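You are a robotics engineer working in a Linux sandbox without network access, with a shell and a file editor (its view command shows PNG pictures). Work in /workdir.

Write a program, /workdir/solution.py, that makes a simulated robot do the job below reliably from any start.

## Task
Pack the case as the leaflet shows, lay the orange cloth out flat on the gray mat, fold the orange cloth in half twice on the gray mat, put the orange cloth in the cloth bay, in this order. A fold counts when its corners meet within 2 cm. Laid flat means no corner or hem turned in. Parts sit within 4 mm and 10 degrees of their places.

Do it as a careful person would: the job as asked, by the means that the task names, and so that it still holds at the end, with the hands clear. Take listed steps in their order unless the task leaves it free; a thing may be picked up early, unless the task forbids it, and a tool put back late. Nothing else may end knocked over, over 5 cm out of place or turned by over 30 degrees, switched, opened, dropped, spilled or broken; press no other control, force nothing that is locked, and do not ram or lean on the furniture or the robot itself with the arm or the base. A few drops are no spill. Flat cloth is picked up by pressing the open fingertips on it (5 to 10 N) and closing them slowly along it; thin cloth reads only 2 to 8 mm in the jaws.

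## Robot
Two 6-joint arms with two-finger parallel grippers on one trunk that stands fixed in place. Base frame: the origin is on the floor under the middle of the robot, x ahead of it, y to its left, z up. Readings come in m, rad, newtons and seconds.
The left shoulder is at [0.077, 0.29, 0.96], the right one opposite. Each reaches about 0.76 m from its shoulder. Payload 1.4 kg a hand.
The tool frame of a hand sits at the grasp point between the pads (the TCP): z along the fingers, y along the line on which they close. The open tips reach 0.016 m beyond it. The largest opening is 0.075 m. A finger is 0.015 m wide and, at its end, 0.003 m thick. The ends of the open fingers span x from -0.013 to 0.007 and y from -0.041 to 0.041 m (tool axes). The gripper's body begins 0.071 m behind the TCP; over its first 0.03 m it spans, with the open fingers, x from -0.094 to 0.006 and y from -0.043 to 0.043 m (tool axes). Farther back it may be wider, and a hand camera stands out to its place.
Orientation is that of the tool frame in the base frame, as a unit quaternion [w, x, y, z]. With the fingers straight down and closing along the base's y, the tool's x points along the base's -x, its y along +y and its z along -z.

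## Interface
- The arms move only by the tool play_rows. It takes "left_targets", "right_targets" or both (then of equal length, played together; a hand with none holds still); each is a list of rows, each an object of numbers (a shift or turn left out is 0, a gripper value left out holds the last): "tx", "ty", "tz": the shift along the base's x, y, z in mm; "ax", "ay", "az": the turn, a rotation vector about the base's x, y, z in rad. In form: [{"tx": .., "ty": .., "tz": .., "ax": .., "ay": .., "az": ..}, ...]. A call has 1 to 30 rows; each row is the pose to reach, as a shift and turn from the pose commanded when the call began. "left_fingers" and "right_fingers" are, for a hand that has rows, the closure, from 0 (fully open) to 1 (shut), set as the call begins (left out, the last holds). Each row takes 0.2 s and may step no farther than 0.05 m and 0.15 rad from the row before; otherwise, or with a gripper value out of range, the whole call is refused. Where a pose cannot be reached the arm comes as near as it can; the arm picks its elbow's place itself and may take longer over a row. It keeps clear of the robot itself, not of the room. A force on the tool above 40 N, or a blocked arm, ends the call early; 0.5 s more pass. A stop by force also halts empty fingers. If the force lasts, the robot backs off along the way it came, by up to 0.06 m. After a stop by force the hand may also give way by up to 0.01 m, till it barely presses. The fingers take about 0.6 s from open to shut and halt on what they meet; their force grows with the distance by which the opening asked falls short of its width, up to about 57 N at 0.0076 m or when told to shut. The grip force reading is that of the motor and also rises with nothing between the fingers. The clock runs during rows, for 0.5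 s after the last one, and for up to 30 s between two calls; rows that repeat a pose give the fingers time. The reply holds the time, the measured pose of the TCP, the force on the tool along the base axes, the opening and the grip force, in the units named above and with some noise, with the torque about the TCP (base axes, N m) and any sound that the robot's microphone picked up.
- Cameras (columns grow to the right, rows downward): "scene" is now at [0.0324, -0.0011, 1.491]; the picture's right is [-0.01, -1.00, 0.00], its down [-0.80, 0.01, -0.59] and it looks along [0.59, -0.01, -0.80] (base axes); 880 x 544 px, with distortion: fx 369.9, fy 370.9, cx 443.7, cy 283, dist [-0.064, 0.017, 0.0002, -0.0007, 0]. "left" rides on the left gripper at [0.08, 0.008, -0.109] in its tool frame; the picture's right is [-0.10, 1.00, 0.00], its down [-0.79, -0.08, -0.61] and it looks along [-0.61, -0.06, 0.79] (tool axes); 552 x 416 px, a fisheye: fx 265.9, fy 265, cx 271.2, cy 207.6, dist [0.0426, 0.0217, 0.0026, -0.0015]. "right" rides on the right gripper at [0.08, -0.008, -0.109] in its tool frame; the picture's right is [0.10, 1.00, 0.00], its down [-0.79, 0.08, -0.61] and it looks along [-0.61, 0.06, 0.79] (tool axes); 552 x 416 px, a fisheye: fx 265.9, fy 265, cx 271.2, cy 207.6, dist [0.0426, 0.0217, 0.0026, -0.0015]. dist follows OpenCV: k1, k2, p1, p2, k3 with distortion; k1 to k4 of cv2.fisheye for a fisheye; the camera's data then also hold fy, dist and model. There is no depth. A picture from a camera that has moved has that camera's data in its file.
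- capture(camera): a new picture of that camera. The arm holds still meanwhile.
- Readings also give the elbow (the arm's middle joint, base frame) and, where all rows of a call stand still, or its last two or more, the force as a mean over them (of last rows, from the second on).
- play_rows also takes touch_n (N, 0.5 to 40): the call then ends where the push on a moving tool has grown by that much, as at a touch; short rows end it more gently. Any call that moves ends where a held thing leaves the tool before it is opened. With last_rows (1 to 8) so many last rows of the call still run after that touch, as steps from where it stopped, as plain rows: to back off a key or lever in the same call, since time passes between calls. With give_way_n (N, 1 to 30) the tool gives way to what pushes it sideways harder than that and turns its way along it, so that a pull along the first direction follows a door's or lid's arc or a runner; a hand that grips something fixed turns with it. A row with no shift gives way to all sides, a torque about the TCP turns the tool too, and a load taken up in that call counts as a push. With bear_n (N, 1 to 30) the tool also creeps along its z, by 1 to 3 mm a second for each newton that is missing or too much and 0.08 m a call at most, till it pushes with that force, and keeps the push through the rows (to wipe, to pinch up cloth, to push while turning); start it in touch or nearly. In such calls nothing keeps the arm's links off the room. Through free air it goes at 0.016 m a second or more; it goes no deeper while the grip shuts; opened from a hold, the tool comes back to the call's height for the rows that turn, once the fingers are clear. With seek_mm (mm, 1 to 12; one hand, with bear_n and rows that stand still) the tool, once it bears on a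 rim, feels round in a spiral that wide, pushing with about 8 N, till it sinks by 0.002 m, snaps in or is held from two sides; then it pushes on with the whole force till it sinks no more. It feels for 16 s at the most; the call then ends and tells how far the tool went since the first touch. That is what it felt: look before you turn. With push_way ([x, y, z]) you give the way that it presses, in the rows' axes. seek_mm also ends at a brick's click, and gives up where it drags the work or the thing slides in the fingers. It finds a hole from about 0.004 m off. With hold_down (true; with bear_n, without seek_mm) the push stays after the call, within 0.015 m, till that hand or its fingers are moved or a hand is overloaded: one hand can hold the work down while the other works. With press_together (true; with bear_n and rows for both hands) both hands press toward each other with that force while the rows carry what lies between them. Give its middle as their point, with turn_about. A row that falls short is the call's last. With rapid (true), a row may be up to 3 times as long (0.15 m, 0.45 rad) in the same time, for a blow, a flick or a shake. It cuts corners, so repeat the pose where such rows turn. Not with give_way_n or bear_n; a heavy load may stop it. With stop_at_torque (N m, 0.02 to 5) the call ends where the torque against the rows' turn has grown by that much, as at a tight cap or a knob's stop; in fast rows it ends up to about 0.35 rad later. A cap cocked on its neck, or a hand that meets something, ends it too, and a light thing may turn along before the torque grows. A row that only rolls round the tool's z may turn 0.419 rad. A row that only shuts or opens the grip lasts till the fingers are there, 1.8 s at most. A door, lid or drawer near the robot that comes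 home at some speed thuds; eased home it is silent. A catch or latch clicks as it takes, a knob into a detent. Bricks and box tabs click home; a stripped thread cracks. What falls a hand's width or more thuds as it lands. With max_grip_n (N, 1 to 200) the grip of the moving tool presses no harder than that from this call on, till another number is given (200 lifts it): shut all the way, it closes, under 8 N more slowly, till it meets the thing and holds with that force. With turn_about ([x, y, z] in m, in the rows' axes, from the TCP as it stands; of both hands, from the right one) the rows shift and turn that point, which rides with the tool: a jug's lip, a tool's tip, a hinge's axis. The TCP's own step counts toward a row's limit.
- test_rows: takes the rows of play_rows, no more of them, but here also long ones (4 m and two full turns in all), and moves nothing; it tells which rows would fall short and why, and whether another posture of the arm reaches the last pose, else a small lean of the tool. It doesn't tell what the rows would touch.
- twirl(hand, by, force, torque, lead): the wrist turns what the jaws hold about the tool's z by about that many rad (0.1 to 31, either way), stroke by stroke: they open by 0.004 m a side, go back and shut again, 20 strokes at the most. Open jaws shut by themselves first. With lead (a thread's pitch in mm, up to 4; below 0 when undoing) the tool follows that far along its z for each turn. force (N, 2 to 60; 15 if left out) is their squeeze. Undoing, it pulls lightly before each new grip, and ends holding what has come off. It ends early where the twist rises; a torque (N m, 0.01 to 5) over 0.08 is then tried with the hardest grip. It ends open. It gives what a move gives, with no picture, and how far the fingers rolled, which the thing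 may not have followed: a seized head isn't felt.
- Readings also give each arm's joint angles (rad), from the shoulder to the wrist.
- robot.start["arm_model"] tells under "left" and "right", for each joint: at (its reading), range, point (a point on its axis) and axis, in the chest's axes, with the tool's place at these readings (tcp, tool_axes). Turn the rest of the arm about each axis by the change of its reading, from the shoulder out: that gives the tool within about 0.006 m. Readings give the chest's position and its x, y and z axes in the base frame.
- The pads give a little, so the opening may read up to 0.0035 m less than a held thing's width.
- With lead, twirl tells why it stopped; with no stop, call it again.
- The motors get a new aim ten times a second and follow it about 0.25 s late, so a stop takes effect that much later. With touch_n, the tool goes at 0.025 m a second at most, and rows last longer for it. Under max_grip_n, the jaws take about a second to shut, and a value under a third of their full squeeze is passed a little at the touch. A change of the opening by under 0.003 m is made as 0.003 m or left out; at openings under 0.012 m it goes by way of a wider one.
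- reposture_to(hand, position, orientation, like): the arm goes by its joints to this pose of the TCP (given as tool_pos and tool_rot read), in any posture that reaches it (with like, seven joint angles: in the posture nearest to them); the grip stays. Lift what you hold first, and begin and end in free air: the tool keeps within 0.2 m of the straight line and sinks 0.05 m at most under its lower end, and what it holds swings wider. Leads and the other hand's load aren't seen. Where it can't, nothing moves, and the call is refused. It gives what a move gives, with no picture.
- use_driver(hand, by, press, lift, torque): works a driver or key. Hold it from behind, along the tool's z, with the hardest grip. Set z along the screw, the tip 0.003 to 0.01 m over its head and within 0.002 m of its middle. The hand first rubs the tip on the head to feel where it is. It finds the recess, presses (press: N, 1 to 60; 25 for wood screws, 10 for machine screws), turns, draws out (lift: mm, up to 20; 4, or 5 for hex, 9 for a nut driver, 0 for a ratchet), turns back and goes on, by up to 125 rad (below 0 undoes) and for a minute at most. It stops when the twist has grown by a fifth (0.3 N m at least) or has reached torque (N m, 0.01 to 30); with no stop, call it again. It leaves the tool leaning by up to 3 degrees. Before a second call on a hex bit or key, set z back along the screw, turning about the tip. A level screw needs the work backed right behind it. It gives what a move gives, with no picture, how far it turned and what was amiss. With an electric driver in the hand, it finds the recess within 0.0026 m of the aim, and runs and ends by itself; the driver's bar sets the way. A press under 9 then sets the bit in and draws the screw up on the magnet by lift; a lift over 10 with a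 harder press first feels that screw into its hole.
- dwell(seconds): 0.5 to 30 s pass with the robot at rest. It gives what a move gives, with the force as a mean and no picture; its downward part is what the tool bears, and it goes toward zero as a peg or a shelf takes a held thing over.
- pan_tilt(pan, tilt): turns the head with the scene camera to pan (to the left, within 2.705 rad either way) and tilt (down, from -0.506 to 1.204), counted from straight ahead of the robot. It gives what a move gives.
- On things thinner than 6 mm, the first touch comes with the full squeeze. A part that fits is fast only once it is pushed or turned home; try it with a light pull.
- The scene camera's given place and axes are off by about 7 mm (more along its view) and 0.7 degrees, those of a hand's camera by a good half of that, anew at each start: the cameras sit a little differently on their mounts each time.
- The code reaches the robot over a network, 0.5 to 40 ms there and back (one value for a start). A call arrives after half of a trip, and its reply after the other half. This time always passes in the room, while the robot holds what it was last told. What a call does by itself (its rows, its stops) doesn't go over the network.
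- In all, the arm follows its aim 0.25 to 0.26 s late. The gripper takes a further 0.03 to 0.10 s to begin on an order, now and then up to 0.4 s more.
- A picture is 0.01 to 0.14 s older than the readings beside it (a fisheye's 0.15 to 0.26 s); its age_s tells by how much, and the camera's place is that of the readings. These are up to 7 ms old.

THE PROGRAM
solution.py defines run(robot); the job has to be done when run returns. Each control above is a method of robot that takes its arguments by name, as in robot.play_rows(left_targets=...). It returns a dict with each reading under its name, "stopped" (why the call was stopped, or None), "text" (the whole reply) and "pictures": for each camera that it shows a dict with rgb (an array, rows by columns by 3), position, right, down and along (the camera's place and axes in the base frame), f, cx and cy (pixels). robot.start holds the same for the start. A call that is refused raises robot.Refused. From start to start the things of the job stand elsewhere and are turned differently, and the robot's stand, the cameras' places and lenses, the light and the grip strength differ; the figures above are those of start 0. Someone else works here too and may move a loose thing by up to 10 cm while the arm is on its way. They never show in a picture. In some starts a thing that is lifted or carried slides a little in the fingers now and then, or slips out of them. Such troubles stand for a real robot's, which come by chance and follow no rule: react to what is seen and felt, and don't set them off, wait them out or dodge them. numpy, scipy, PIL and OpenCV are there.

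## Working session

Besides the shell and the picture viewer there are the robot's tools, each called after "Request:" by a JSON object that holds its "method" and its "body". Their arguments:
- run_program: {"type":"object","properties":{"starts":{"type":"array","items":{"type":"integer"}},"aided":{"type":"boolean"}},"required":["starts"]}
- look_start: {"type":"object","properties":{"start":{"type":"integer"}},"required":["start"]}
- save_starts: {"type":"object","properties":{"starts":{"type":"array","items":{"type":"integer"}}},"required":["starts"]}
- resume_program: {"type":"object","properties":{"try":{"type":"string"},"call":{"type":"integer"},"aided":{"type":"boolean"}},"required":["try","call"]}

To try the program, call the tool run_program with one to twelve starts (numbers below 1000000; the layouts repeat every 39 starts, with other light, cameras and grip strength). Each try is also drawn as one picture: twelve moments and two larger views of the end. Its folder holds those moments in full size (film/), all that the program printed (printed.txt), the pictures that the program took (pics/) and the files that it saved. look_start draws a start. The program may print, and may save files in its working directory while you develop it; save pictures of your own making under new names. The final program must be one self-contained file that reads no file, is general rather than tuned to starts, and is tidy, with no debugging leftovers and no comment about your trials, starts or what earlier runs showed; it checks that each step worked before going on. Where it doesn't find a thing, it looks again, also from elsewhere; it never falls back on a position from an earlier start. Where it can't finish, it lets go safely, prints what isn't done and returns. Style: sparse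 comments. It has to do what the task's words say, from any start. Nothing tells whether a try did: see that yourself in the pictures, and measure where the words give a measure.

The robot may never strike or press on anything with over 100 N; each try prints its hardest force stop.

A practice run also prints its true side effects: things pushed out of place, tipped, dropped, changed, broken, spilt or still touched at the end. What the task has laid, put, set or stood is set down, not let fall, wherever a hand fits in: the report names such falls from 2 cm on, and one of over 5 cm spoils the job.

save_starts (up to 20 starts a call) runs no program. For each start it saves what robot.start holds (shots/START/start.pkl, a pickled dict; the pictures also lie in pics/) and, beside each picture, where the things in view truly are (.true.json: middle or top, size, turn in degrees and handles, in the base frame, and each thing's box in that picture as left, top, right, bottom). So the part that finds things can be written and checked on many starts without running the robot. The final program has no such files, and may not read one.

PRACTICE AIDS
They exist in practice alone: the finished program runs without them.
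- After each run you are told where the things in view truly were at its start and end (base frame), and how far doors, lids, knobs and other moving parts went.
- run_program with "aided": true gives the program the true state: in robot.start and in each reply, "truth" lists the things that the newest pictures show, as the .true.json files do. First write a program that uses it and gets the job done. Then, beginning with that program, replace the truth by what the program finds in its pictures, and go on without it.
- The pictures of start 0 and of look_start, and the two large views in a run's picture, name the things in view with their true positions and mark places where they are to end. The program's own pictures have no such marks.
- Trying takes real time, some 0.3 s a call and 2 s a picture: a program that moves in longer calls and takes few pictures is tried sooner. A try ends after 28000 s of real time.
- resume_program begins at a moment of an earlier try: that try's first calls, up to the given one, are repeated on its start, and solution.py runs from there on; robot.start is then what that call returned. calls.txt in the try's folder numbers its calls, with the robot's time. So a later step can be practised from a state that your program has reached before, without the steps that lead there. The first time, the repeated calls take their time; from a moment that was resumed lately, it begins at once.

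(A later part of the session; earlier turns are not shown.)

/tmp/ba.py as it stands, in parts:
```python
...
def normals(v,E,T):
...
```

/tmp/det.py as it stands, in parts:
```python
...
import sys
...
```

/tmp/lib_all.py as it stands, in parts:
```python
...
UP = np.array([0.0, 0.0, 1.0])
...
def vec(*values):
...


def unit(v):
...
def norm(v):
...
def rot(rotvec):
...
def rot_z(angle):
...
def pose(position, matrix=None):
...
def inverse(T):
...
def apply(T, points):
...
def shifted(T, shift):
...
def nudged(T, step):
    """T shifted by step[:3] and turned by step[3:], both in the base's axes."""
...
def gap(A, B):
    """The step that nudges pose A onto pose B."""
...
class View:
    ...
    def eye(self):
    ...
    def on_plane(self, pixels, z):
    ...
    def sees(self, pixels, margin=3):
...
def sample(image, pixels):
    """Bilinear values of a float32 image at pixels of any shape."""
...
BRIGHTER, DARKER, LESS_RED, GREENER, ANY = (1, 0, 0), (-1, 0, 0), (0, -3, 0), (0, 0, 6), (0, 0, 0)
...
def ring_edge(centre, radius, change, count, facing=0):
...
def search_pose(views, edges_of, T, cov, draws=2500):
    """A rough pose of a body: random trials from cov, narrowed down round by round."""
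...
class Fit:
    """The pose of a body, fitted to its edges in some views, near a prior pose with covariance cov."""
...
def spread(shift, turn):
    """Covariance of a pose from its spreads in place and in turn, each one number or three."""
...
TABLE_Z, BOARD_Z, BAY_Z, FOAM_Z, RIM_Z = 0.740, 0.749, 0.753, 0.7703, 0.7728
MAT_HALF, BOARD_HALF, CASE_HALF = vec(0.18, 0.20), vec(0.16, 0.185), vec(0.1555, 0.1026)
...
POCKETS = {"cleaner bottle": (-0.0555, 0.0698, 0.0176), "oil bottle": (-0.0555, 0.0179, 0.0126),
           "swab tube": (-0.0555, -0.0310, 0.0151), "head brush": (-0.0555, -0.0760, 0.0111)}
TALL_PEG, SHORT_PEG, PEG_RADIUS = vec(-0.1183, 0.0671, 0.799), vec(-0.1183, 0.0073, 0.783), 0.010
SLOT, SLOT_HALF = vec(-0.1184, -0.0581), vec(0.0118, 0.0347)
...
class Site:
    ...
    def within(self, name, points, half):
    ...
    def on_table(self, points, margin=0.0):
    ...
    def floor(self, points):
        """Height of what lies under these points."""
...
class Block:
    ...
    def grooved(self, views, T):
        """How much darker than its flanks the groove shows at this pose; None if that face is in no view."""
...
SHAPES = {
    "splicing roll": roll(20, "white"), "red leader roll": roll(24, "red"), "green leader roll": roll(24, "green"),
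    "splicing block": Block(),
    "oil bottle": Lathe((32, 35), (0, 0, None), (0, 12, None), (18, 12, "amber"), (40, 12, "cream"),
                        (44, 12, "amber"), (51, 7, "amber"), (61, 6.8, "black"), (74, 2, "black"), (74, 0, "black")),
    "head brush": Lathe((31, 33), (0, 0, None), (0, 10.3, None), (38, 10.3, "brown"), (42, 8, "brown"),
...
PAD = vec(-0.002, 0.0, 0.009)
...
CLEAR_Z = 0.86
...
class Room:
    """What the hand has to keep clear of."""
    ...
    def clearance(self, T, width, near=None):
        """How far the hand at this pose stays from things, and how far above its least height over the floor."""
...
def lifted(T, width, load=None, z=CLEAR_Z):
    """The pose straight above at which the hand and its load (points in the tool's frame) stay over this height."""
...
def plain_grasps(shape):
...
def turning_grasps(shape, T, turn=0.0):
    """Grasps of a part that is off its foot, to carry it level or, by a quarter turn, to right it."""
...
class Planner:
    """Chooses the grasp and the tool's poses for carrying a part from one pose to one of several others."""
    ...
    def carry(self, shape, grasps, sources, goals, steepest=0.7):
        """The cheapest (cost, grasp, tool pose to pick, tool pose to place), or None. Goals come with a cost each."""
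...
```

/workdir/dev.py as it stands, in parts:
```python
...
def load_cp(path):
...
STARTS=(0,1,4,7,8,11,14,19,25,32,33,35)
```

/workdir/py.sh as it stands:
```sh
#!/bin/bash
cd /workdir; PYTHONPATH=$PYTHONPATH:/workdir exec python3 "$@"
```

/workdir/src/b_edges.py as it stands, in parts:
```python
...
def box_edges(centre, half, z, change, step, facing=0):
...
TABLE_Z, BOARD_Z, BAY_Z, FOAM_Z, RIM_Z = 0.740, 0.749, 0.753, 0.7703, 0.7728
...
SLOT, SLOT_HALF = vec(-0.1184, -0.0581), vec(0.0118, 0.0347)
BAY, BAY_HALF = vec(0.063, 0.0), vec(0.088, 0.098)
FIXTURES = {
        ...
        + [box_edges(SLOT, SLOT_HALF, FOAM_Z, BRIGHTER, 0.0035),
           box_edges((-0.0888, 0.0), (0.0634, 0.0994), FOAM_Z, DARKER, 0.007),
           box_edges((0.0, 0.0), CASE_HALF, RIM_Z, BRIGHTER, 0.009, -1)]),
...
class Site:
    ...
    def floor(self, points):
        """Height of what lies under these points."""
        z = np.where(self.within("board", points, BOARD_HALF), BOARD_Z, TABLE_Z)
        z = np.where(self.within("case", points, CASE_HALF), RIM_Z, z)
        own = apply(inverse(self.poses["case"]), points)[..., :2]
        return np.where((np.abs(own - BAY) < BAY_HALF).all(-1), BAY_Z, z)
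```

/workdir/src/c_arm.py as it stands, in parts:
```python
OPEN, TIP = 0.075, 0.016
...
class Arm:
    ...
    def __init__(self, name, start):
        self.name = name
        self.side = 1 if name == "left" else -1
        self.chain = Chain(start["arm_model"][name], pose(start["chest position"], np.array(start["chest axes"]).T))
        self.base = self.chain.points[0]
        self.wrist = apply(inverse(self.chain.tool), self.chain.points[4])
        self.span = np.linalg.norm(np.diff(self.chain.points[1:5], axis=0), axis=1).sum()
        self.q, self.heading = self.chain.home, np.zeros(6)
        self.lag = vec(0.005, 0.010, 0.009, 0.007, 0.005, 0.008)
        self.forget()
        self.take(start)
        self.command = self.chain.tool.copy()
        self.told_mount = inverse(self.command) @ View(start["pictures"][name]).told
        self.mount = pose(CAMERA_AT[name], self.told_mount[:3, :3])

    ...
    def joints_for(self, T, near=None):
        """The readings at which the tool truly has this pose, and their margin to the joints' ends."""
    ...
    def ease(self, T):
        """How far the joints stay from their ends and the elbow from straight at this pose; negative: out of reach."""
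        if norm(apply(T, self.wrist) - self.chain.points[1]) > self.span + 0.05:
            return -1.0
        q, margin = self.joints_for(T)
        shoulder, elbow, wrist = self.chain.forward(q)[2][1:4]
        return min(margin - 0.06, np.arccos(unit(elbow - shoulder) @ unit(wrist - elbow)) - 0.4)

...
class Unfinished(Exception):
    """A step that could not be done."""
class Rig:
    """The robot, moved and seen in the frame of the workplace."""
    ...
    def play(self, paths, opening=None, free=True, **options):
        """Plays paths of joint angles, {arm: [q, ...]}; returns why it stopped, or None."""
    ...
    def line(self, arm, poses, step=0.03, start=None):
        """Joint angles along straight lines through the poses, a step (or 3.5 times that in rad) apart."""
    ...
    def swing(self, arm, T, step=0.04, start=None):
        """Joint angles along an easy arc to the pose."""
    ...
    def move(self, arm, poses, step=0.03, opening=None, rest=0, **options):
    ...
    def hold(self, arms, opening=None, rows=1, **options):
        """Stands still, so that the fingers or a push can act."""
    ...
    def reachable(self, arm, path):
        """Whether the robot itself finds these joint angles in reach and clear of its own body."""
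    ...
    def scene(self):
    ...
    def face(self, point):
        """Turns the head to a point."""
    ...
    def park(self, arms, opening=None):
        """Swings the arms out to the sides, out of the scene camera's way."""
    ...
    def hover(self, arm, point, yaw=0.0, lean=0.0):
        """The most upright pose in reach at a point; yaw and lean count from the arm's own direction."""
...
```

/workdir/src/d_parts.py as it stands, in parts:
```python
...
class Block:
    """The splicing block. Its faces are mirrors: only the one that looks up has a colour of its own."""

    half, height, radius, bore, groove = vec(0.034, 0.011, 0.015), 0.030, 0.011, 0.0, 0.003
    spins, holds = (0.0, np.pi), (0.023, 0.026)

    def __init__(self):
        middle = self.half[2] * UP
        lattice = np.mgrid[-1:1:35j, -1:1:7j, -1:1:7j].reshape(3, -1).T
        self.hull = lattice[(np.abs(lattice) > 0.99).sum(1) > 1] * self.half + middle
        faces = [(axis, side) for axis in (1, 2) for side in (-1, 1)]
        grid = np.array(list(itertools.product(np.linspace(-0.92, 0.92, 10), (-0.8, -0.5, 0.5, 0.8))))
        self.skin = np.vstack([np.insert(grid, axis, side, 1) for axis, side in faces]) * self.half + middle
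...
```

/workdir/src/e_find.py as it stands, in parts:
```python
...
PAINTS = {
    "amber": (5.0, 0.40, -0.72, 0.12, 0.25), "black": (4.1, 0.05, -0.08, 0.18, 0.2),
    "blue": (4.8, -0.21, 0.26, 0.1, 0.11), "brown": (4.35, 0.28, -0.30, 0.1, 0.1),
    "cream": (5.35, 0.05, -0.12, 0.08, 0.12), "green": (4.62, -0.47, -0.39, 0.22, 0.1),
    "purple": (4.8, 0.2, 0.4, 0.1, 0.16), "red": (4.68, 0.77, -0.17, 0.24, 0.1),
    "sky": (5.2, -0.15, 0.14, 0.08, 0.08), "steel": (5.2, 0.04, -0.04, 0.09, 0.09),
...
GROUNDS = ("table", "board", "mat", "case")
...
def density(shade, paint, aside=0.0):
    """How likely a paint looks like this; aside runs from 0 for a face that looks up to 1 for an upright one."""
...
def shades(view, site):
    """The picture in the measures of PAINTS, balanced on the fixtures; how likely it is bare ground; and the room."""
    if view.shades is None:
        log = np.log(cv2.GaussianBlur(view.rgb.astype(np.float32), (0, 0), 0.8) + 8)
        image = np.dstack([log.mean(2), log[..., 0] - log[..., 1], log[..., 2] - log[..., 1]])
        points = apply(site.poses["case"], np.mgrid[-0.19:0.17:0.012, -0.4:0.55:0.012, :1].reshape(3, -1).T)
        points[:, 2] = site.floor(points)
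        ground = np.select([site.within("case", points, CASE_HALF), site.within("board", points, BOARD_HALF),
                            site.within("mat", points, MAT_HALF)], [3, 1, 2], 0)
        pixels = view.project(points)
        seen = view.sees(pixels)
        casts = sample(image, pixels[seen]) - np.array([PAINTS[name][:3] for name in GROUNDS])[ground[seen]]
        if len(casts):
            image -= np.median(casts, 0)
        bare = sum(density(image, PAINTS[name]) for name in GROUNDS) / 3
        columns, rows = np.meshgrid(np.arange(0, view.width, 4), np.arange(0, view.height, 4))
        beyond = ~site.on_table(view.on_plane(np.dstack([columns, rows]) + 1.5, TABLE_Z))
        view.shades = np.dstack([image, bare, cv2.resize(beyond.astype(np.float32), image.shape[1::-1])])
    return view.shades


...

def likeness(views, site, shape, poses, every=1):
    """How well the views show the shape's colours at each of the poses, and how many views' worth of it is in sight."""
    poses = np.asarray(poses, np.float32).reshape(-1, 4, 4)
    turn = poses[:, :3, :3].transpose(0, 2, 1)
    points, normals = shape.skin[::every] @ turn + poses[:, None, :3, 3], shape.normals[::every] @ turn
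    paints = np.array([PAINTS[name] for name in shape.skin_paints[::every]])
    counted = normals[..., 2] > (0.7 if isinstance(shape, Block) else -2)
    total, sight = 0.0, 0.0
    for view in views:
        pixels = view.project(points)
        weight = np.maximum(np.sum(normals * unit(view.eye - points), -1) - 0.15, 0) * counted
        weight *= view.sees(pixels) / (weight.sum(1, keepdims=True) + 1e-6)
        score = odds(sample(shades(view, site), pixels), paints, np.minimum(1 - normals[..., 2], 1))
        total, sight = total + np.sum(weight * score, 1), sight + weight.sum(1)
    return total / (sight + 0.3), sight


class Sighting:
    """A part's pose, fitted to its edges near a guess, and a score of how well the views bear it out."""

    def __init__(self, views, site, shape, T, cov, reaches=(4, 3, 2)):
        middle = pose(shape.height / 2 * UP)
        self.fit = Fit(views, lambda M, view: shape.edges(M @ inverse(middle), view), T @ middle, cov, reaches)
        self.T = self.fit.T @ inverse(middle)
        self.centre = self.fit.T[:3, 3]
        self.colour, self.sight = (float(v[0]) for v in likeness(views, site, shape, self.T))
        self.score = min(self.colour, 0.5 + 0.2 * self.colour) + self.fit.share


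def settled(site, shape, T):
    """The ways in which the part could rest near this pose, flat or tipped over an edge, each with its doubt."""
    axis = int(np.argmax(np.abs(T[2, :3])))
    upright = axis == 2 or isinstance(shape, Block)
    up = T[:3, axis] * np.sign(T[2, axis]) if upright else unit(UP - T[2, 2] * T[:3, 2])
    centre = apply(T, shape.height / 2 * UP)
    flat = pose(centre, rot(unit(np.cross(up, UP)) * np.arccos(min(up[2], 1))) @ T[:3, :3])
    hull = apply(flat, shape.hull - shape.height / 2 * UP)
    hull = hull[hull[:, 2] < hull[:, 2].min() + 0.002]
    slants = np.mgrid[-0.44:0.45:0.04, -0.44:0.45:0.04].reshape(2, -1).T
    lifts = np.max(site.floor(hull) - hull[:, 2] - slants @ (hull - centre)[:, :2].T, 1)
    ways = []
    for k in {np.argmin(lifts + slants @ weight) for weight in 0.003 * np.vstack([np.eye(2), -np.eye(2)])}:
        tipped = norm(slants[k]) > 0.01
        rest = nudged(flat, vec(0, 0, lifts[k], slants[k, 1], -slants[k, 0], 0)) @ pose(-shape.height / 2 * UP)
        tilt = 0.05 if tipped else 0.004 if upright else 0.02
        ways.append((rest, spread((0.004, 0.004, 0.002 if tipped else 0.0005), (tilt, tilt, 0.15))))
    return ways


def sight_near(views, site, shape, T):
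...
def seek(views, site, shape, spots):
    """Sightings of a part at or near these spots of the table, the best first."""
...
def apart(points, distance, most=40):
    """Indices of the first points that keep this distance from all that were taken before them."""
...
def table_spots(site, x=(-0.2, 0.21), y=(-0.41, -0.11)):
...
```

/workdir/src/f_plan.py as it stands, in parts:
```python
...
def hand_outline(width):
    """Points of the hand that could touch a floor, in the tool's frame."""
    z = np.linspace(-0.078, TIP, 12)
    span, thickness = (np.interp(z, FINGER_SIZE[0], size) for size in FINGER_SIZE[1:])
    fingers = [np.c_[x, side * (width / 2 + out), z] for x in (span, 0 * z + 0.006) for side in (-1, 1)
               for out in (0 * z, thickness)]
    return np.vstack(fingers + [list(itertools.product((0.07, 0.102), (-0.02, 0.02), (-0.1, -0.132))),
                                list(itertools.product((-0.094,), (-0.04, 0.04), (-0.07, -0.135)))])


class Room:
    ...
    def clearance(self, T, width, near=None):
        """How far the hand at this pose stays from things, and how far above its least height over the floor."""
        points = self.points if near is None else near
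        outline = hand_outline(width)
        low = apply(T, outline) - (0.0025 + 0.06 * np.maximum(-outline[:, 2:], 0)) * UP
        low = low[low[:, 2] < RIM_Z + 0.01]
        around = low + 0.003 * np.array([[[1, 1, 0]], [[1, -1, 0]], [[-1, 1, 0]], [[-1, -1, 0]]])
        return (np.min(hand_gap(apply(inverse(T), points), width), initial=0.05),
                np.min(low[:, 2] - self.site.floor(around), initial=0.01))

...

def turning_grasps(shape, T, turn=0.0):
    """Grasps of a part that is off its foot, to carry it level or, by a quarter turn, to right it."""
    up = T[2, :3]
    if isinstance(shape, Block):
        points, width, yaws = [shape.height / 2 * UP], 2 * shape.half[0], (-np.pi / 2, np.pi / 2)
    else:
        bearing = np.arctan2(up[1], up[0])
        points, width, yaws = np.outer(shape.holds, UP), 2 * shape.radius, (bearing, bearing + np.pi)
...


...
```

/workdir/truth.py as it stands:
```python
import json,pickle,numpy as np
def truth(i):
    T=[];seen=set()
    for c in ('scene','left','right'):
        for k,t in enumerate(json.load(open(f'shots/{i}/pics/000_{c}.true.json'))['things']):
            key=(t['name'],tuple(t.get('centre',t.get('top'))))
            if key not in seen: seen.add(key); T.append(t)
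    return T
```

```bash
cd /workdir && python3 - <<'EOF'
p='/workdir/src/c_arm.py'; s=open(p).read()
s=s.replace('''        if norm(apply(T, self.wrist) - self.chain.points[1]) > self.span + 0.05:
            return -1.0
''','')
s=s.replace('''        self.wrist = apply(inverse(self.chain.tool), self.chain.points[4])
        self.span = np.linalg.norm(np.diff(self.chain.points[1:5], axis=0), axis=1).sum()
''','')
open(p,'w').write(s)
EOF
cat > src/g_pack.py <<'EOF'


POCKET_DEPTH = 0.018
# The leaflet's steps: part, its place in the case, its turn there, the height at which it starts to go in.
LEAFLET = [
    [("splicing roll", (*SHORT_PEG[:2], FOAM_Z), 0.0, SHORT_PEG[2]),
     ("red leader roll", (*TALL_PEG[:2], FOAM_Z), 0.0, TALL_PEG[2]),
     ("splicing block", (*SLOT, FOAM_Z - POCKET_DEPTH), np.pi / 2, FOAM_Z)],
    [("oil bottle", (*POCKETS["oil bottle"][:2], FOAM_Z - POCKET_DEPTH), 0.0, FOAM_Z),
     ("head brush", (*POCKETS["head brush"][:2], FOAM_Z - POCKET_DEPTH), 0.0, FOAM_Z),
     ("green leader roll", (*TALL_PEG[:2], FOAM_Z + 0.016), 0.0, TALL_PEG[2])],
    [("swab tube", (*POCKETS["swab tube"][:2], FOAM_Z - POCKET_DEPTH), 0.0, FOAM_Z),
     ("cleaner bottle", (*POCKETS["cleaner bottle"][:2], FOAM_Z - POCKET_DEPTH), 0.0, FOAM_Z)]]
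SURE = 0.72


class Part:
    def __init__(self, name, place, turn, mouth):
        self.name, self.shape, self.place, self.mouth = name, SHAPES[name], pose(place, rot_z(turn)), mouth
        self.T, self.packed = None, False

    @property
    def centre(self):
        return apply(self.T, self.shape.height / 2 * UP)

    @property
    def upright(self):
        return self.T[2, 2] > 0.8

    def body(self, T=None):
        return apply(self.T if T is None else T, self.shape.hull)


class Setback(Exception):
    """An attempt that failed and can be made again."""


class Packer:
    """Packs the parts into the case with the right arm."""

    def __init__(self, rig):
        self.rig, self.arm, self.site = rig, rig.right, rig.site
        self.steps = [[Part(*row) for row in step] for step in LEAFLET]
        self.parts = [part for step in self.steps for part in step]
        self.load = None

    def others(self, part=None):
        return [other for other in self.parts if other is not part and other.T is not None]

    def goal(self, part):
        return self.site.poses["case"] @ part.place

    def look(self, held=None):
        covers = [part.body()[::4] for part in self.others(held)]
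        if held:
            covers.append(apply(self.arm.T, self.load))
        return self.rig.look(self.arm, covers)

    # Finding the parts

    def adopt(self, part, views, spots, floor=SURE):
        """Looks for the part at these spots; takes the best sighting that is sure and not inside another part."""
        taken = [other.centre for other in self.others(part)]
        for sighting in seek(views, self.site, part.shape, spots):
            if sighting.score > floor and all(norm(sighting.centre - centre) > 0.015 for centre in taken):
                part.T, part.packed = sighting.T, False
                log('found', part.name, sighting.centre, 'up', sighting.T[2, 2], sighting.colour, sighting.fit.share)  # DEV
                if isinstance(part.shape, Block):
                    self.find_groove(part, views)
                return True
        return False

    @staticmethod
    def find_groove(part, views):
        flipped = part.T @ pose(part.shape.height * UP, rot([np.pi, 0, 0]))
        this, other = (part.shape.grooved(views, T) for T in (part.T, flipped))
        if (0.08 if this is None else this) < (0.08 if other is None else other):
            part.T = flipped

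    def survey(self, views=None):
        """Finds the parts whose places are not known: beside the case first, then all over the table."""
        near = [(0.06, -0.21, 0.5), (-0.02, -0.25, -0.9), (-0.04, -0.26, 1.2), (-0.06, -0.17, -1.4)]
        wide = [(0.0, -0.02, 0.0), (-0.02, 0.05, 1.0), (0.05, -0.3, -1.4), (0.04, -0.12, 1.4)]
        for stops, spots in (([], table_spots(self.site)), (near, table_spots(self.site)),
                             (wide, table_spots(self.site, (-0.2, 0.26), (-0.41, 0.5)))):
            if stops or views:
                views = list(views or []) if stops is not near else []
                for x, y, yaw in stops:
                    self.travel(self.rig.hover(self.arm, apply(self.site.poses["case"], (x, y, 0.95)), yaw), OPEN)
                    views.append(self.look())
                if stops is wide:
                    self.rig.park([self.arm])
                    self.rig.face(apply(self.site.poses["case"], (0, -0.1, TABLE_Z)))
                    views.append(self.rig.scene())
                for part in self.parts:
                    if part.T is None and not self.sits(part, views):
                        self.adopt(part, views, spots)
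            if all(part.T is not None for part in self.parts):
                return

    def keep_track(self, view, part):
        """Checks that the loose parts near this one are where they were, and follows those that were moved."""
        for other in self.others():
            if not other.packed and norm(other.centre - part.centre) < 0.16:
                colour, sight = (float(v[0]) for v in likeness([view], self.site, other.shape, other.T))
                if sight > 0.6 and colour < 0.1:
                    log('not as before', other.name, colour, sight)  # DEV
                    spots = table_spots(self.site)
                    if not self.adopt(other, [view], spots[np.linalg.norm(spots - other.centre, axis=1) < 0.13]):
                        other.T = None if colour < -0.15 else other.T

    def sits(self, part, views):
        """Whether the views show the part seated at its place."""
        goal = self.goal(part)
        seen = Sighting(views, self.site, part.shape, goal, spread(0.002, 0.04), above=FOAM_Z)
        miss = gap(goal, seen.T)
        log('sits', part.name, miss * 1000, seen.colour, seen.fit.share, seen.sight)  # DEV
        if seen.score > 0.6 and norm(miss[:3]) < 0.004 and norm(miss[3:5]) < 0.15:
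            part.T, part.packed = goal, True
            return True
        return False

    # Moving

    def travel(self, T, opening=None, then=()):
        """Straight up over all the parts, across to above the pose, and down through it and any further poses."""
        arm, rig = self.arm, self.rig
        for height in CLEAR_Z + np.arange(0.0, 0.1, 0.02):
            start, end = (lifted(P, OPEN, self.load, height) for P in (arm.T, T))
            path = rig.line(arm, [start if arm.ease(start) > -0.06 else lifted(arm.T, OPEN, self.load)], 0.025)
            across = rig.swing(arm, end if arm.ease(end) > -0.06 else lifted(T, OPEN, self.load), start=path[-1])
            if all(norm(gap(P, lifted(P, OPEN, self.load, CLEAR_Z - 0.012))) < 1e-6 for P in map(arm.true_at, across)):
                break
        if opening is not None and opening > arm.width and norm(gap(arm.T, start)) > 0.01:
            self.checked(rig.play({arm: path}))
            path = []
        path += across + rig.line(arm, [T, *then], 0.02, across[-1])
        self.checked(rig.play({arm: path + path[-1:]}, opening))

    @staticmethod
    def checked(stopped):
        if stopped:
            raise Setback(stopped)

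    def plan(self, part, barred=()):
        """The grasp and the poses to pick and to place; the place is in the case if the part stands on its foot."""
        shape, planner = part.shape, Planner(self.arm, Room(self.site, [p.body()[::3] for p in self.others(part)]))
        planner.barred = list(barred)
        spins = [pose(np.zeros(3), rot_z(angle)) for angle in shape.spins]
        if part.upright:
            return planner.carry(shape, plain_grasps(shape), [part.T @ spin for spin in spins],
                                 [(self.goal(part) @ spin, 0.0) for spin in spins])
        spots = self.free_spots(part)
        up = part.T[2, :3] if part.T[2, 2] > -0.8 else vec(0, 1, 0)
        side = unit(up * (1, 1, 0))
        lying = pose(np.zeros(3), rot(np.cross(side, UP) * np.pi / 2))
        for rest in ([np.eye(4)] if part.T[2, 2] > -0.8 else []) + [lying]:
            goals = [(self.standing(shape, spot, rot_z(yaw) @ rest[:3, :3]), cost) for spot, cost in spots
                     for yaw in np.arange(12) * np.pi / 6]
            if rest is lying and part.T[2, 2] > -0.8:
                goals = [(T, cost) for T, cost in goals
                         if unit(T[:2, 2]) @ unit(self.arm.base[:2] - T[:2, 3]) > 0.9]
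            found = planner.carry(shape, turning_grasps(shape, part.T), [part.T], goals, 1.0)
            if found:
                return found
        return None

    def standing(self, shape, spot, axes):
        T = pose(spot, axes) @ pose(-shape.height / 2 * UP)
        return shifted(T, (spot[2] - apply(T, shape.hull)[:, 2].min()) * UP)

    def free_spots(self, part):
        """A few level places with room around them, each with a cost."""
        spots = table_spots(self.site, (-0.14, 0.13), (-0.36, 0.07))[::7]
        ring = ring_edge(np.zeros(3), 0.045, ANY, 12)[:, :3]
        level = np.abs(self.site.floor(spots[:, None] + ring) - spots[:, 2:]).max(1) < 0.001
        spots = spots[level & (spots[:, 2] < FOAM_Z)]
        room = np.min([np.linalg.norm((spots - other.centre)[:, :2], axis=1) for other in self.others(part)], 0)
        costs = (20 * np.maximum(0.13 - room, 0) + 1.0 * self.site.within("case", spots, CASE_HALF)
                 + 6 * np.abs(np.linalg.norm((spots - self.arm.base)[:, :2], axis=1) - 0.35))
        order = np.argsort(costs + 100 * (room < 0.07))
        return [(spots[k], costs[k]) for k in order[apart(spots[order], 0.06, 3)]]

    def choose(self, part):
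        """A plan that the robot itself finds clear of its own body."""
        barred = []
        while len(barred) < 12 and (found := self.plan(part, barred)):
            blocked = [T for T in found[2:] if not self.rig.reachable(
                self.arm, self.rig.swing(self.arm, lifted(T, OPEN)) + [self.arm.joints_for(T)[0]])]
            log('plan', part.name, found[0], [np.r_[T[:3, 3], np.arccos(-T[2, 2]), np.arctan2(-T[1, 0], -T[0, 0])].round(3).tolist() for T in found[2:]], 'blocked', len(blocked))  # DEV
            if not blocked:
                return found[1:]
            barred += blocked
        raise Setback("no grasp of the %s is in reach" % part.name)

    def pick(self, part):
        """Picks the part up; returns the grasp and the pose at which the part is to be set down."""
        arm, rig = self.arm, self.rig
        grasp, pick, place = self.choose(part)
        target, planned = place @ inverse(grasp.T), part.T
        top = part.body()[:, 2].max()
        for high in (lifted(pick, OPEN), lifted(pick, OPEN, z=top + 0.012)):
            high = shifted(high, (pick[:3, 3] - high[:3, 3]) * (1, 1, 0))
            if high[2, 3] < arm.at[2] and norm(gap(arm.T, high)[:2]) < 0.015 and norm(gap(arm.T, high)[3:]) < 0.1:
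                self.checked(rig.move(arm, [high], 0.02, grasp.opening, rest=1))
            else:
                self.travel(high, grasp.opening)
            view = self.look()
            before = [other.T for other in self.parts]
            self.keep_track(view, part)
            if any(other.T is not T for other, T in zip(self.parts, before)):
                raise Setback("a part was moved")
            seen = sight_near([view], self.site, part.shape, part.T)
            log('near', part.name, gap(part.T, seen.T) * 1000, seen.colour, seen.fit.share, seen.sight, view.located)  # DEV
            if seen.score > 0.55:
                part.T = aligned(seen.T, planned, part.shape)
            pick = part.T @ inverse(planned) @ pick
            planned = part.T
        self.checked(rig.move(arm, [shifted(pick, 0.012 * UP)], 0.015))
        self.settle(lambda: gap(arm.T, pick), 0.0012)
        log('at pick', gap(pick, arm.T) * 1000)  # DEV
        self.held = inverse(arm.T) @ part.T
        self.held[1, 3] -= apply(self.held, apply(grasp.T, PAD))[1]
        rig.hold([arm], 0.0, 2)
        log('grip', arm.width, grasp.width, arm.squeeze, gap(pick, arm.T) * 1000)  # DEV
        if not -0.006 < arm.width - grasp.width < 0.004:
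            self.let_go(part, grasp.opening)
            raise Setback("the %s was not gripped" % part.name)
        self.load = apply(self.held, part.shape.hull[::4])
        return grasp, target

    def settle(self, miss, tolerance, tries=3):
        """Moves the tool by miss() until that is small; the joints' friction lets it stop short."""
        for _ in range(tries):
            step = miss()
            if norm(step[:3]) < tolerance and norm(step[3:]) < 15 * tolerance:
                break
            self.checked(self.rig.move(self.arm, [nudged(self.arm.T, step)], 0.006, rest=1))

    def let_go(self, part, opening):
        self.rig.hold([self.arm], opening, 2)
        self.load, part.T = None, None
        self.rig.move(self.arm, [shifted(self.arm.T, 0.015 * UP)], 0.008, free=False)
        self.rig.move(self.arm, [lifted(self.arm.T, opening)], 0.025)

    def feel_held(self, part, grasp):
        """Looks at the part in the fingers and learns how it sits there."""
        arm = self.arm
        if arm.width < grasp.width - 0.007:
            raise Setback("the %s slipped out" % part.name)
        view, axes = self.look(part), np.kron(np.eye(2), arm.T[:3, :3])
        tight = axes @ spread((0.0012, 0.0004, 0.0008), (0.01, 0.03, 0.02)) @ axes.T
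        loose = axes @ spread((0.005, 0.001, 0.006), (0.02, 0.15, 0.03)) @ axes.T
        T = arm.T @ self.held
        seen = Sighting([view], self.site, part.shape, T, tight)
        slid = Sighting([view], self.site, part.shape, T, loose, search=True)
        log('held', part.name, gap(self.held, inverse(arm.T) @ seen.T) * 1000, seen.colour, seen.fit.share, '|', gap(self.held, inverse(arm.T) @ slid.T) * 1000, slid.colour, slid.fit.share, view.located)  # DEV
        seen = slid if slid.score > seen.score + 0.08 else seen
        if seen.score > 0.5:
            self.held = inverse(arm.T) @ seen.T
            self.load = apply(self.held, part.shape.hull[::4])

    def miss(self, T, shape):
        """The step of the tool that takes the held part to this pose."""
        now = self.arm.T @ self.held
        return gap(self.arm.T, aligned(T, now, shape) @ inverse(self.held))

    def insert(self, part, grasp, goal):
        arm, rig, shape = self.arm, self.rig, part.shape

        def at(z):
            return shifted(goal, (z - goal[2, 3]) * UP)

        self.travel(at(part.mouth + 0.02) @ inverse(self.held))
        for attempt in range(4):
            for clear in (0.004, 0.003):
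                self.feel_held(part, grasp)
                log('miss', self.miss(at(part.mouth + clear), shape) * 1000)  # DEV
                self.settle(lambda: self.miss(at(part.mouth + clear), shape), 0.0005, 4)
            log('before push', self.miss(at(part.mouth), shape) * 1000)  # DEV
            rig.move(arm, [nudged(arm.T, self.miss(at(part.mouth - 0.009), shape))], 0.004, rest=1, free=False)
            short = -self.miss(at(part.mouth - 0.009), shape)[2]
            log('pushed', self.miss(at(part.mouth - 0.009), shape) * 1000, arm.force)  # DEV
            if short > 0.003:
                reply = rig.hold([arm], rows=2, bear_n=6, seek_mm=4, push_way=[0, 0, -1])
                short = -self.miss(at(part.mouth - 0.009), shape)[2]
                log('sought', self.miss(at(part.mouth - 0.009), shape) * 1000, arm.force, reply['text'][:500])  # DEV
            if short <= 0.003:
                break
            rig.move(arm, [shifted(arm.T, 0.02 * UP)], 0.008, rest=1)
        else:
            raise Setback("the %s does not go in" % part.name)
        rig.move(arm, [shifted(arm.T, self.miss(goal, shape)[2] * UP)], 0.005, rest=1, free=False)
        log('down', self.miss(goal, shape) * 1000, arm.force)  # DEV
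        self.let_go(part, grasp.letting_go)
        if not self.sits(part, [self.look()]):
            raise Setback("the %s is not seated" % part.name)

    def set_down(self, part, grasp, T):
        self.travel(shifted(T, 0.02 * UP) @ inverse(self.held))
        self.feel_held(part, grasp)
        self.settle(lambda: self.miss(shifted(T, 0.004 * UP), part.shape), 0.002)
        self.rig.move(self.arm, [nudged(self.arm.T, self.miss(shifted(T, -0.001 * UP), part.shape))], 0.003, rest=1,
                      free=False)
        self.let_go(part, OPEN)
        part.T = T

    def pack(self, part):
        for _ in range(6):
            try:
                if any(other.T is None for other in self.parts):
                    self.survey()
                if part.packed:
                    return
                if part.T is None:
                    raise Unfinished("the %s was not found" % part.name)
                upright = part.upright
                grasp, target = self.pick(part)
                (self.insert if upright else self.set_down)(part, grasp, target)
            except Setback as setback:
                log('SETBACK', setback)  # DEV
                if self.load is not None:
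                    self.let_go(part, OPEN)
        if not part.packed:
            raise Unfinished("the %s is not packed" % part.name)


def aligned(T, like, shape):
    """The pose T of a part, spun about its own axis, if it is round, to lie as near as it can to another."""
    if isinstance(shape, Block):
        return T
    own = T[:3, :3].T @ like[:3, :3]
    return T @ pose(np.zeros(3), rot_z(np.arctan2(own[1, 0] - own[0, 1], own[0, 0] + own[1, 1])))
EOF
python3 - <<'EOF'
p='/workdir/src/e_find.py'; s=open(p).read()
a=s.index("class Sighting"); b=s.index("def settled")
s=s[:a]+'''class Sighting:
    """A part's pose, fitted to its edges near a guess, and a score of how well the views bear it out."""

    def __init__(self, views, site, shape, T, cov, reaches=(4, 3, 2), search=False, above=0.0):
        middle = pose(shape.height / 2 * UP)

        def edges_of(M, view):
            edges = shape.edges(M @ inverse(middle), view)
            return edges[edges[:, 2] > above]

        start = search_pose(views, edges_of, T @ middle, cov, 1200) if search else T @ middle
        self.fit = Fit(views, edges_of, start, cov, reaches, T @ middle)
        self.T, self.centre = self.fit.T @ inverse(middle), self.fit.T[:3, 3]
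        self.colour, self.sight = (float(v[0]) for v in likeness(views, site, shape, self.T, above=above))
        self.score = min(self.colour, 0.5 + 0.2 * self.colour) + self.fit.share


'''+s[b:]
s=s.replace("def likeness(views, site, shape, poses, every=1):","def likeness(views, site, shape, poses, every=1, above=0.0):")
s=s.replace("counted = normals[..., 2] > (0.7 if isinstance(shape, Block) else -2)","counted = (normals[..., 2] > (0.7 if isinstance(shape, Block) else -2)) & (points[..., 2] > above)")
open(p,'w').write(s)
EOF
cat >> dev.py <<'EOF'
def log(*a):
    if os.environ.get('L'): print(*a)
class FakeRobot:
    Refused=RuntimeError
    def __init__(s,start): s.start=start
def load_rig(path):
    site,views,d=load_cp(path); rig=Rig(FakeRobot(d['start'])); rig.site=site; rig.scene_fix=d['fix']
    for k,a in rig.arms.items(): a.__dict__.update(d['arms'][k])
    return rig,views,d
EOF
cat > /tmp/plan.py <<'EOF'
from dev import *
import sys
for s in [int(a) for a in sys.argv[1:]] or STARTS:
    rig,views,d=load_rig(glob.glob(f'runs/*_start{s}/cp_cal.pkl')[-1]); P=Packer(rig)
    P.survey([v for v in views if getattr(v,'located',1)]); print('start',s)
    for p in P.parts:
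        for it in range(3):
            t=time.time(); f=P.plan(p)
            if f is None: print('  NONE',p.name,p.centre); break
            c,g,a,b=f; room=Room(P.site,[o.body()[::3] for o in P.others(p)])
            D=lambda T,w:'(%.2f %.2f) tilt %+.2f yaw %+.1f gap %.0f ease %.2f'%(*T[:2,3],np.arccos(-T[2,2])*-np.sign(T[2,0]),np.arctan2(-T[1,0],-T[0,0]),1000*room.clearance(T,w)[0],P.arm.ease(T))
            if c>2.5 or not p.upright or time.time()-t>6: print('  %-17s %.1f %s -> %s  %.0fs'%(p.name,c,D(a,g.opening),D(b,g.letting_go),time.time()-t))
            if p.upright: break
            p.T=b@inverse(g.T)
        p.T=P.goal(p); p.packed=True
EOF
(./py.sh /tmp/plan.py 0 1 4 7 8 11 > /tmp/o1 2>&1 &) ; ./py.sh /tmp/plan.py 14 19 25 32 33 35; sleep 5; cat /tmp/o1
```

```text
start 14
  NONE splicing block [ 0.5044 -0.5656  0.7541]
  green leader roll 2.5 (0.24 -0.38) tilt -0.00 yaw -1.1 gap 18 ease 0.51 -> (0.27 -0.16) tilt -0.00 yaw +0.5 gap 9 ease 0.82  0s
  NONE swab tube [ 0.3727 -0.5335  0.7549]
start 19
  splicing roll     2.7 (0.53 -0.35) tilt -0.30 yaw +1.8 gap 12 ease 0.28 -> (0.33 -0.18) tilt -0.30 yaw -0.3 gap 16 ease 0.60  1s
  NONE splicing block [ 0.5438 -0.5259  0.7543]
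start 25
  NONE splicing roll [ 0.5475 -0.5458  0.7484]
  NONE splicing block [ 0.2914 -0.4949  0.7599]
start 32
  splicing roll     3.5 (0.45 -0.55) tilt -0.16 yaw +1.3 gap 11 ease 0.31 -> (0.23 -0.27) tilt -0.30 yaw -0.3 gap 16 ease 0.65  0s
  NONE splicing block [ 0.4992 -0.4925  0.7629]
  green leader roll 2.5 (0.20 -0.48) tilt -0.00 yaw -1.5 gap 17 ease 0.59 -> (0.23 -0.21) tilt -0.00 yaw +0.5 gap 9 ease 0.52  0s
  NONE swab tube [ 0.2232 -0.5917  0.7522]
start 33
  splicing block    8.8 (0.30 -0.47) tilt +0.14 yaw +1.4 gap 3 ease 0.09 -> (0.38 -0.33) tilt +0.14 yaw -0.5 gap 19 ease 0.95  0s
  splicing block    0.9 (0.38 -0.33) tilt -0.04 yaw -0.5 gap 17 ease 0.77 -> (0.22 -0.54) tilt -0.04 yaw -1.0 gap 19 ease 0.86  0s
  splicing block    0.4 (0.22 -0.54) tilt -0.04 yaw -1.0 gap 17 ease 0.88 -> (0.22 -0.54) tilt -0.04 yaw -1.0 gap 17 ease 0.88  0s
  green leader roll 3.2 (0.24 -0.34) tilt -0.15 yaw -0.6 gap 21 ease 0.59 -> (0.24 -0.12) tilt -0.15 yaw +0.8 gap 8 ease 0.58  1s
start 35
  NONE splicing block [ 0.4615 -0.4009  0.7625]
  NONE head brush [ 0.4166 -0.5197  0.7494]
start 0
  NONE splicing block [ 0.3028 -0.3818  0.7626]
  green leader roll 3.6 (0.41 -0.46) tilt -0.27 yaw -2.2 gap 16 ease 0.44 -> (0.33 -0.12) tilt -0.00 yaw +0.5 gap 9 ease 0.71  0s
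start 1
  NONE splicing block [ 0.2756 -0.4522  0.763 ]
  swab tube         4.4 (0.44 -0.54) tilt -0.22 yaw +1.6 gap 30 ease 0.03 -> (0.38 -0.43) tilt -0.26 yaw -0.1 gap 25 ease 0.46  8s
  swab tube         4.1 (0.38 -0.43) tilt +0.79 yaw -0.1 gap 50 ease 0.37 -> (0.38 -0.44) tilt -0.79 yaw -2.2 gap 50 ease 0.76  2s
start 4
  NONE splicing block [ 0.281  -0.5308  0.7596]
start 7
  NONE splicing block [ 0.4876 -0.6265  0.7547]
start 8
  NONE splicing block [ 0.3484 -0.4031  0.7609]
  green leader roll 3.8 (0.21 -0.29) tilt -0.15 yaw -0.5 gap 13 ease 0.43 -> (0.22 -0.07) tilt -0.15 yaw +0.8 gap 8 ease 0.60  1s
start 11
  NONE splicing block [ 0.4417 -0.6715  0.7549]
  green leader roll 3.0 (0.26 -0.61) tilt -0.22 yaw -1.3 gap 50 ease 0.60 -> (0.23 -0.27) tilt +0.15 yaw +0.0 gap 8 ease 0.28  1s
```

```bash
cd /workdir && python3 - <<'EOF'
p='/workdir/src/b_edges.py'; s=open(p).read()
s=s.replace('''        return np.where((np.abs(own - BAY) < BAY_HALF).all(-1), BAY_Z, z)''','''        z = np.where((np.abs(own - FOAM) < FOAM_HALF).all(-1), FOAM_Z, z)
        return np.where((np.abs(own - BAY) < BAY_HALF).all(-1), BAY_Z, z)''')
s=s.replace("box_edges((-0.0888, 0.0), (0.0634, 0.0994), FOAM_Z","box_edges(FOAM, FOAM_HALF, FOAM_Z")
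s=s.replace("BAY, BAY_HALF =","FOAM, FOAM_HALF = vec(-0.0888, 0.0), vec(0.0634, 0.0994)\nBAY, BAY_HALF =")
open(p,'w').write(s)
p='/workdir/src/d_parts.py'; s=open(p).read()
s=s.replace("(0.023, 0.026)","(0.026, 0.028)")
open(p,'w').write(s)
p='/workdir/src/f_plan.py'; s=open(p).read()
s=s.replace('''    return np.vstack(fingers + [list(itertools.product((0.07, 0.102), (-0.02, 0.02), (-0.1, -0.132))),
                                list(itertools.product((-0.094,), (-0.04, 0.04), (-0.07, -0.135)))])''','''    camera = [(0.086 + 0.017 * np.sin(a), y, 0.017 * np.cos(a) - 0.116) for a in (0, 0.8, 1.6) for y in (-0.02, 0.02)]
    return np.vstack(fingers + [camera, list(itertools.product((-0.094,), (-0.04, 0.04), (-0.07, -0.135)))])''')
s=s.replace("points, width, yaws = [shape.height / 2 * UP], 2 * shape.half[0]","points, width, yaws = np.outer((0.015, 0.021), UP), 2 * shape.half[0]")
s=s.replace("(0.0025 + 0.06 * np.maximum","(0.0025 + 0.04 * np.maximum")
s=s.replace("def turning_grasps(shape, T, turn=0.0):","def turning_grasps(shape, T):")
open(p,'w').write(s)
p='/workdir/src/g_pack.py'; s=open(p).read()
s=s.replace("[(self.goal(part) @ spin, 0.0) for spin in spins])","[(shifted(self.goal(part), LET_GO * UP) @ spin, 0.0) for spin in spins])")
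s=s.replace("SURE = 0.72","SURE, LET_GO = 0.72, 0.002")
open(p,'w').write(s)
EOF
(./py.sh /tmp/plan.py 0 1 4 7 8 11 > /tmp/o1 2>&1 &) ; ./py.sh /tmp/plan.py 14 19 25 32 33 35; sleep 5; cat /tmp/o1
```

```text
start 14
  NONE swab tube [ 0.3728 -0.5335  0.7549]
start 19
  splicing block    3.1 (0.54 -0.53) tilt +0.42 yaw -0.1 gap 10 ease 0.64 -> (0.32 -0.25) tilt +0.42 yaw +1.6 gap 31 ease 0.53  0s
start 25
start 32
  splicing roll     3.3 (0.45 -0.55) tilt -0.13 yaw +1.4 gap 11 ease 0.23 -> (0.23 -0.27) tilt -0.30 yaw -0.3 gap 16 ease 0.65  2s
  NONE swab tube [ 0.2232 -0.592   0.7517]
  cleaner bottle    1.5 (0.44 -0.61) tilt +0.30 yaw -0.9 gap 50 ease 0.56 -> (0.29 -0.21) tilt +0.30 yaw +0.8 gap 14 ease 0.49  7sTraceback (most recent call last):
  File "/tmp/plan.py", line 5, in <module>
    P.survey([v for v in views if getattr(v,'located',1)]); print('start',s)
    ~~~~~~~~^^^^^^^^^^^^^^^^^^^^^^^^^^^^^^^^^^^^^^^^^^^^^^
  File "/tmp/lib_all.py", line 1398, in survey
    self.travel(self.rig.hover(self.arm, apply(self.site.poses["case"], (x, y, 0.95)), yaw), OPEN)
    ~~~~~~~~~~~^^^^^^^^^^^^^^^^^^^^^^^^^^^^^^^^^^^^^^^^^^^^^^^^^^^^^^^^^^^^^^^^^^^^^^^^^^^^^^^^^^^
  File "/tmp/lib_all.py", line 1447, in travel
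    self.checked(rig.play({arm: path + path[-1:]}, opening))
                 ~~~~~~~~^^^^^^^^^^^^^^^^^^^^^^^^^^^^^^^^^^
  File "/tmp/lib_all.py", line 692, in play
    stopped = self._take(self.robot.play_rows(**call))["stopped"]
                         ^^^^^^^^^^^^^^^^^^^^
AttributeError: 'FakeRobot' object has no attribute 'play_rows'
```

```bash
cd /workdir && cat /tmp/o1; L=1 ./py.sh /tmp/plan.py 33 2>&1 | head -20 | cut -c1-200
```

```text
sits splicing roll [-1.5256 -2.194   0.3144 12.207   2.6473 -0.237 ] -0.9182887604350436 0.08718010592599247 4.655490395404579
found splicing roll [ 0.287  -0.5291  0.7476] up 0.9999998835205982 0.693630792728267 0.6381578947368421
sits red leader roll [-0.4032  0.4209  0.8307  7.3927 -9.0991 -0.1457] -0.9293289574622349 0.11459820572561866 4.417039669427881
found red leader roll [ 0.3173 -0.3369  0.7573] up 0.9999973480470388 0.8740185880538986 0.6042944785276073
sits splicing block [ -1.8927  -0.6588 -10.0619 -47.9798  76.7839  -1.1087] -0.8829622093835261 0.37889422985571847 3.8480195189871784
sits oil bottle [ -0.3154  -0.5016  -0.6949 -34.5601   3.3446  -0.0639] -0.8155377068464913 0.1599798653337915 4.999999698912323
found oil bottle [ 0.344  -0.4108  0.7857] up 0.9999986803339185 0.4331742443540312 0.5673245240509863
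sits head brush [ -0.3776  -0.0146  -3.2156 -15.0659  16.8143   0.048 ] -0.851645099616139 0.2391042315336161 4.369685179629788
found head brush [ 0.347  -0.5056  0.7747] up 0.999996589181808 0.49373202110910847 0.695086002704643
sits green leader roll [ -0.2523  -1.1329   0.2883  15.694  -37.1897   0.9752] -0.9088058244120172 0.0929606455657105 4.194565557406105
found green leader roll [ 0.2366 -0.3367  0.7567] up 0.9999999065529431 0.7747462226899852 0.49404761904761907
sits swab tube [ -0.4929  -0.7214  -5.4023 -27.613   13.9615   0.0315] -0.88380547212581 0.24433416695152438 4.999999681207308
found swab tube [ 0.4875 -0.5055  0.7793] up 0.9999581682686433 0.7228568005601853 0.5973248225814514
sits cleaner bottle [  0.2199  -0.0318  -0.8048   1.164  -24.1414   0.2024] -0.7026470490730119 0.14794997098558235 4.990154256921712
found cleaner bottle [ 0.469  -0.3753  0.7882] up 0.9999818785687742 0.42922257246071394 0.5088672988116741
Traceback (most recent call last):
  File "/tmp/plan.py", line 5, in <module>
    P.survey([v for v in views if getattr(v,'located',1)]); print('start',s)
    ~~~~~~~~^^^^^^^^^^^^^^^^^^^^^^^^^^^^^^^^^^^^^^^^^^^^^^
  File "/tmp/lib_all.py", line 1398, in survey
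```

```bash
cd /workdir && cat /tmp/o1; pkill -f plan.py; python3 - <<'EOF'
p='/workdir/src/e_find.py'; s=open(p).read()
a=s.index("        points = apply(site.poses[\"case\"], np.mgrid"); b=s.index("    return view.shades")
s=s[:a]+'''        pixels = np.dstack(np.meshgrid(np.arange(1.5, view.width, 4), np.arange(1.5, view.height, 4)))
        points, rim = view.on_plane(pixels, TABLE_Z), view.on_plane(pixels, RIM_Z)
        beyond = ~site.on_table(points)
        ground = np.select([site.within("case", rim, CASE_HALF) | site.within("case", points, CASE_HALF),
                            site.within("board", points, BOARD_HALF), site.within("mat", points, MAT_HALF)], [3, 1, 2])
        known = view.sees(pixels) & ~beyond & (apply(inverse(site.poses["case"]), points)[..., 0] < 0.18)
        if known.any():
            expected = np.array([PAINTS[name][:3] for name in GROUNDS])[ground[known]]
            image -= np.median(sample(image, pixels[known]) - expected, 0)

        def enlarged(mask):
            return cv2.resize(cv2.dilate(mask.astype(np.float32), np.ones((3, 3))), (view.width, view.height))

        bare = sum(density(image, PAINTS[name]) * (0.01 + enlarged(ground == k)) for k, name in enumerate(GROUNDS))
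        view.shades = np.dstack([image, bare / 2, enlarged(beyond)])
'''+s[b:]
open(p,'w').write(s)
EOF
(timeout 300 ./py.sh /tmp/det.py 0 1 4 7 8 11 > /tmp/o1 2>&1 &) ; V=-v timeout 300 ./py.sh /tmp/det.py 14 19 25 32 33 35; sleep 5; cat /tmp/o1
```

```text
start 0
  green leader roll 2.7 (0.41 -0.46) tilt -0.27 yaw -2.3 gap 24 ease 0.28 -> (0.33 -0.12) tilt -0.00 yaw +0.5 gap 10 ease 0.70  1s
start 1
  swab tube         4.1 (0.44 -0.54) tilt -0.22 yaw +1.6 gap 30 ease 0.03 -> (0.38 -0.43) tilt -0.26 yaw +0.1 gap 30 ease 0.48  10s
  swab tube         4.1 (0.38 -0.43) tilt +0.79 yaw +0.1 gap 50 ease 0.42 -> (0.38 -0.44) tilt -0.79 yaw -2.0 gap 50 ease 0.62  3s
start 4
start 7
start 8
  splicing block    6.0 (0.35 -0.40) tilt +0.20 yaw -1.5 gap 8 ease 0.89 -> (0.22 -0.20) tilt +0.42 yaw +1.6 gap 9 ease 0.27  0s
  green leader roll 3.4 (0.21 -0.29) tilt -0.15 yaw -0.4 gap 12 ease 0.44 -> (0.22 -0.07) tilt -0.15 yaw +0.8 gap 10 ease 0.59  1s
start 11
  NONE splicing block [ 0.4417 -0.6716  0.7549]
14 25s splr 0.7,-0.7 t0/0 c0.61 e0.59 n5.9 2nd 0.38 | redr 0.6,-1.0 t0/0 c0.86 e0.52 n4.1 2nd 0.92 | grer 0.5,-0.4 t0/0 c0.81 e0.42 n2.3 2nd 0.51 | groove 0.3548574447631836 None | splb 0.9,-0.9 t0/0 c0.94 e0.84 n5.0 2nd 0.67 | oilb 0.2,0.3 t0/0 c0.54 e0.61 n5.0 2nd 0.42 | heab 0.9,-0.3 t0/0 c0.77 e0.70 n4.9 2nd 0.69 | swat 0.6,-0.2 t92/89 c0.92 e0.60 n4.9 2nd 0.16 | cleb 0.9,1.7 t0/0 c0.84 e0.64 n3.3 2nd 0.46
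19 23s splr 0.1,-0.8 t0/0 c0.67 e0.61 n5.4 2nd 0.65 | redr 0.5,-0.2 t24/22 c0.88 e0.57 n3.1 2nd 1.06 | grer 0.5,-0.8 t0/0 c0.83 e0.46 n2.5 2nd 1.02 | groove 0.413862943649292 None | splb 0.4,-0.6 t0/0 c0.94 e0.83 n4.4 2nd 0.83 | oilb 0.5,-0.0 t0/0 c0.61 e0.64 n5.0 2nd 0.87 | heab 0.3,-0.3 t0/0 c0.59 e0.70 n4.6 2nd 0.79 | swat 0.7,0.7 t0/0 c0.85 e0.62 n3.8 2nd 0.92 | cleb 0.7,0.9 t0/0 c0.86 e0.50 n4.4 2nd 0.47
25 20s splr 0.1,0.4 t0/0 c0.82 e0.59 n5.0 2nd 0.76 | redr 0.7,-1.3 t0/0 c0.87 e0.57 n4.7 2nd 1.06 | grer 0.4,-0.4 t0/0 c0.82 e0.46 n3.4 2nd 0.62 | groove 0.4245767593383789 None | splb 1.6,-1.1 t11/10 c0.91 e0.83 n3.1 2nd 0.76 | oilb 0.3,-0.3 t0/0 c0.57 e0.61 n3.0 2nd 0.77 | heab 0.9,-0.0 t0/0 c0.72 e0.66 n4.4 2nd 0.84 | swat 0.6,0.1 t0/0 c0.81 e0.57 n4.5 2nd 0.80 | cleb 0.3,0.9 t0/0 c0.71 e0.42 n5.0 2nd 0.38
32 22s !!splr 1.3,1.8 t10/0 c0.67 e0.37 n4.8 2nd 0.18 | redr 0.4,-0.3 t0/0 c0.83 e0.43 n5.0 2nd 0.95 | grer 0.9,-0.3 t0/0 c0.64 e0.43 n3.0 2nd 0.61 | groove 0.49715566635131836 None | splb 0.7,-1.1 t0/0 c0.81 e0.63 n5.0 2nd 0.35 | oilb 0.3,-0.1 t0/0 c0.62 e0.58 n5.0 2nd 0.57 | heab 0.8,0.0 t0/0 c0.50 e0.39 n4.0 2nd 0.50 | !!swat 1.6,-3.1 t93/90 c0.85 e0.70 n2.0 2nd 0.18 | cleb 0.6,0.5 t0/0 c0.77 e0.47 n4.9 2nd 0.37
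33 18s splr 1.3,-0.4 t0/0 c0.83 e0.64 n2.0 2nd 0.67 | redr 0.7,0.1 t0/0 c0.86 e0.58 n4.0 2nd 0.71 | grer 0.7,-0.3 t0/0 c0.77 e0.49 n2.0 2nd 0.51 | groove -0.1649339199066162 None | !!splb 2.8,2.2 t73/90 c0.86 e0.41 n2.3 2nd 0.12 | oilb 0.5,-0.3 t0/0 c0.44 e0.56 n4.0 2nd 0.58 | heab 0.9,-0.3 t0/0 c0.81 e0.69 n2.3 2nd 0.77 | swat 1.1,0.2 t0/0 c0.88 e0.60 n3.8 2nd 0.66 | cleb 0.4,1.3 t0/0 c0.79 e0.51 n4.0 2nd 0.57
35 21s splr 1.1,-0.8 t0/0 c0.74 e0.66 n3.0 2nd 0.87 | redr 0.8,0.1 t0/0 c0.86 e0.43 n3.3 2nd 0.94 | grer 1.7,0.2 t0/0 c0.73 e0.49 n2.6 2nd 0.64 | groove 0.5197315216064453 None | splb 0.6,-1.5 t0/0 c0.94 e0.72 n5.0 2nd 0.89 | oilb 0.3,0.6 t0/0 c0.46 e0.65 n5.0 2nd 0.63 | heab 1.1,-0.8 t94/90 c0.92 e0.60 n5.0 2nd 0.36 | swat 0.9,0.2 t0/0 c0.80 e0.59 n5.0 2nd 0.70 | cleb 0.6,0.7 t0/0 c0.84 e0.52 n5.0 2nd 0.54
0 25s groove 0.4388861656188965 None
1 23s redr 0.8,0.2 t0/0 c0.87 e0.19 n5.0 2nd 0.67 | groove 0.5112524032592773 None | !!splb 5.4,-1.0 t0/0 c0.76 e0.66 n3.5 2nd 0.51 | swat 0.2,-0.7 t92/90 c0.91 e0.64 n4.5 2nd 0.16
4 19s groove 0.543757438659668 None
7 20s groove 0.3408019542694092 None
8 19s groove 0.5195183753967285 None
11 21s groove 0.4852907657623291 None
```

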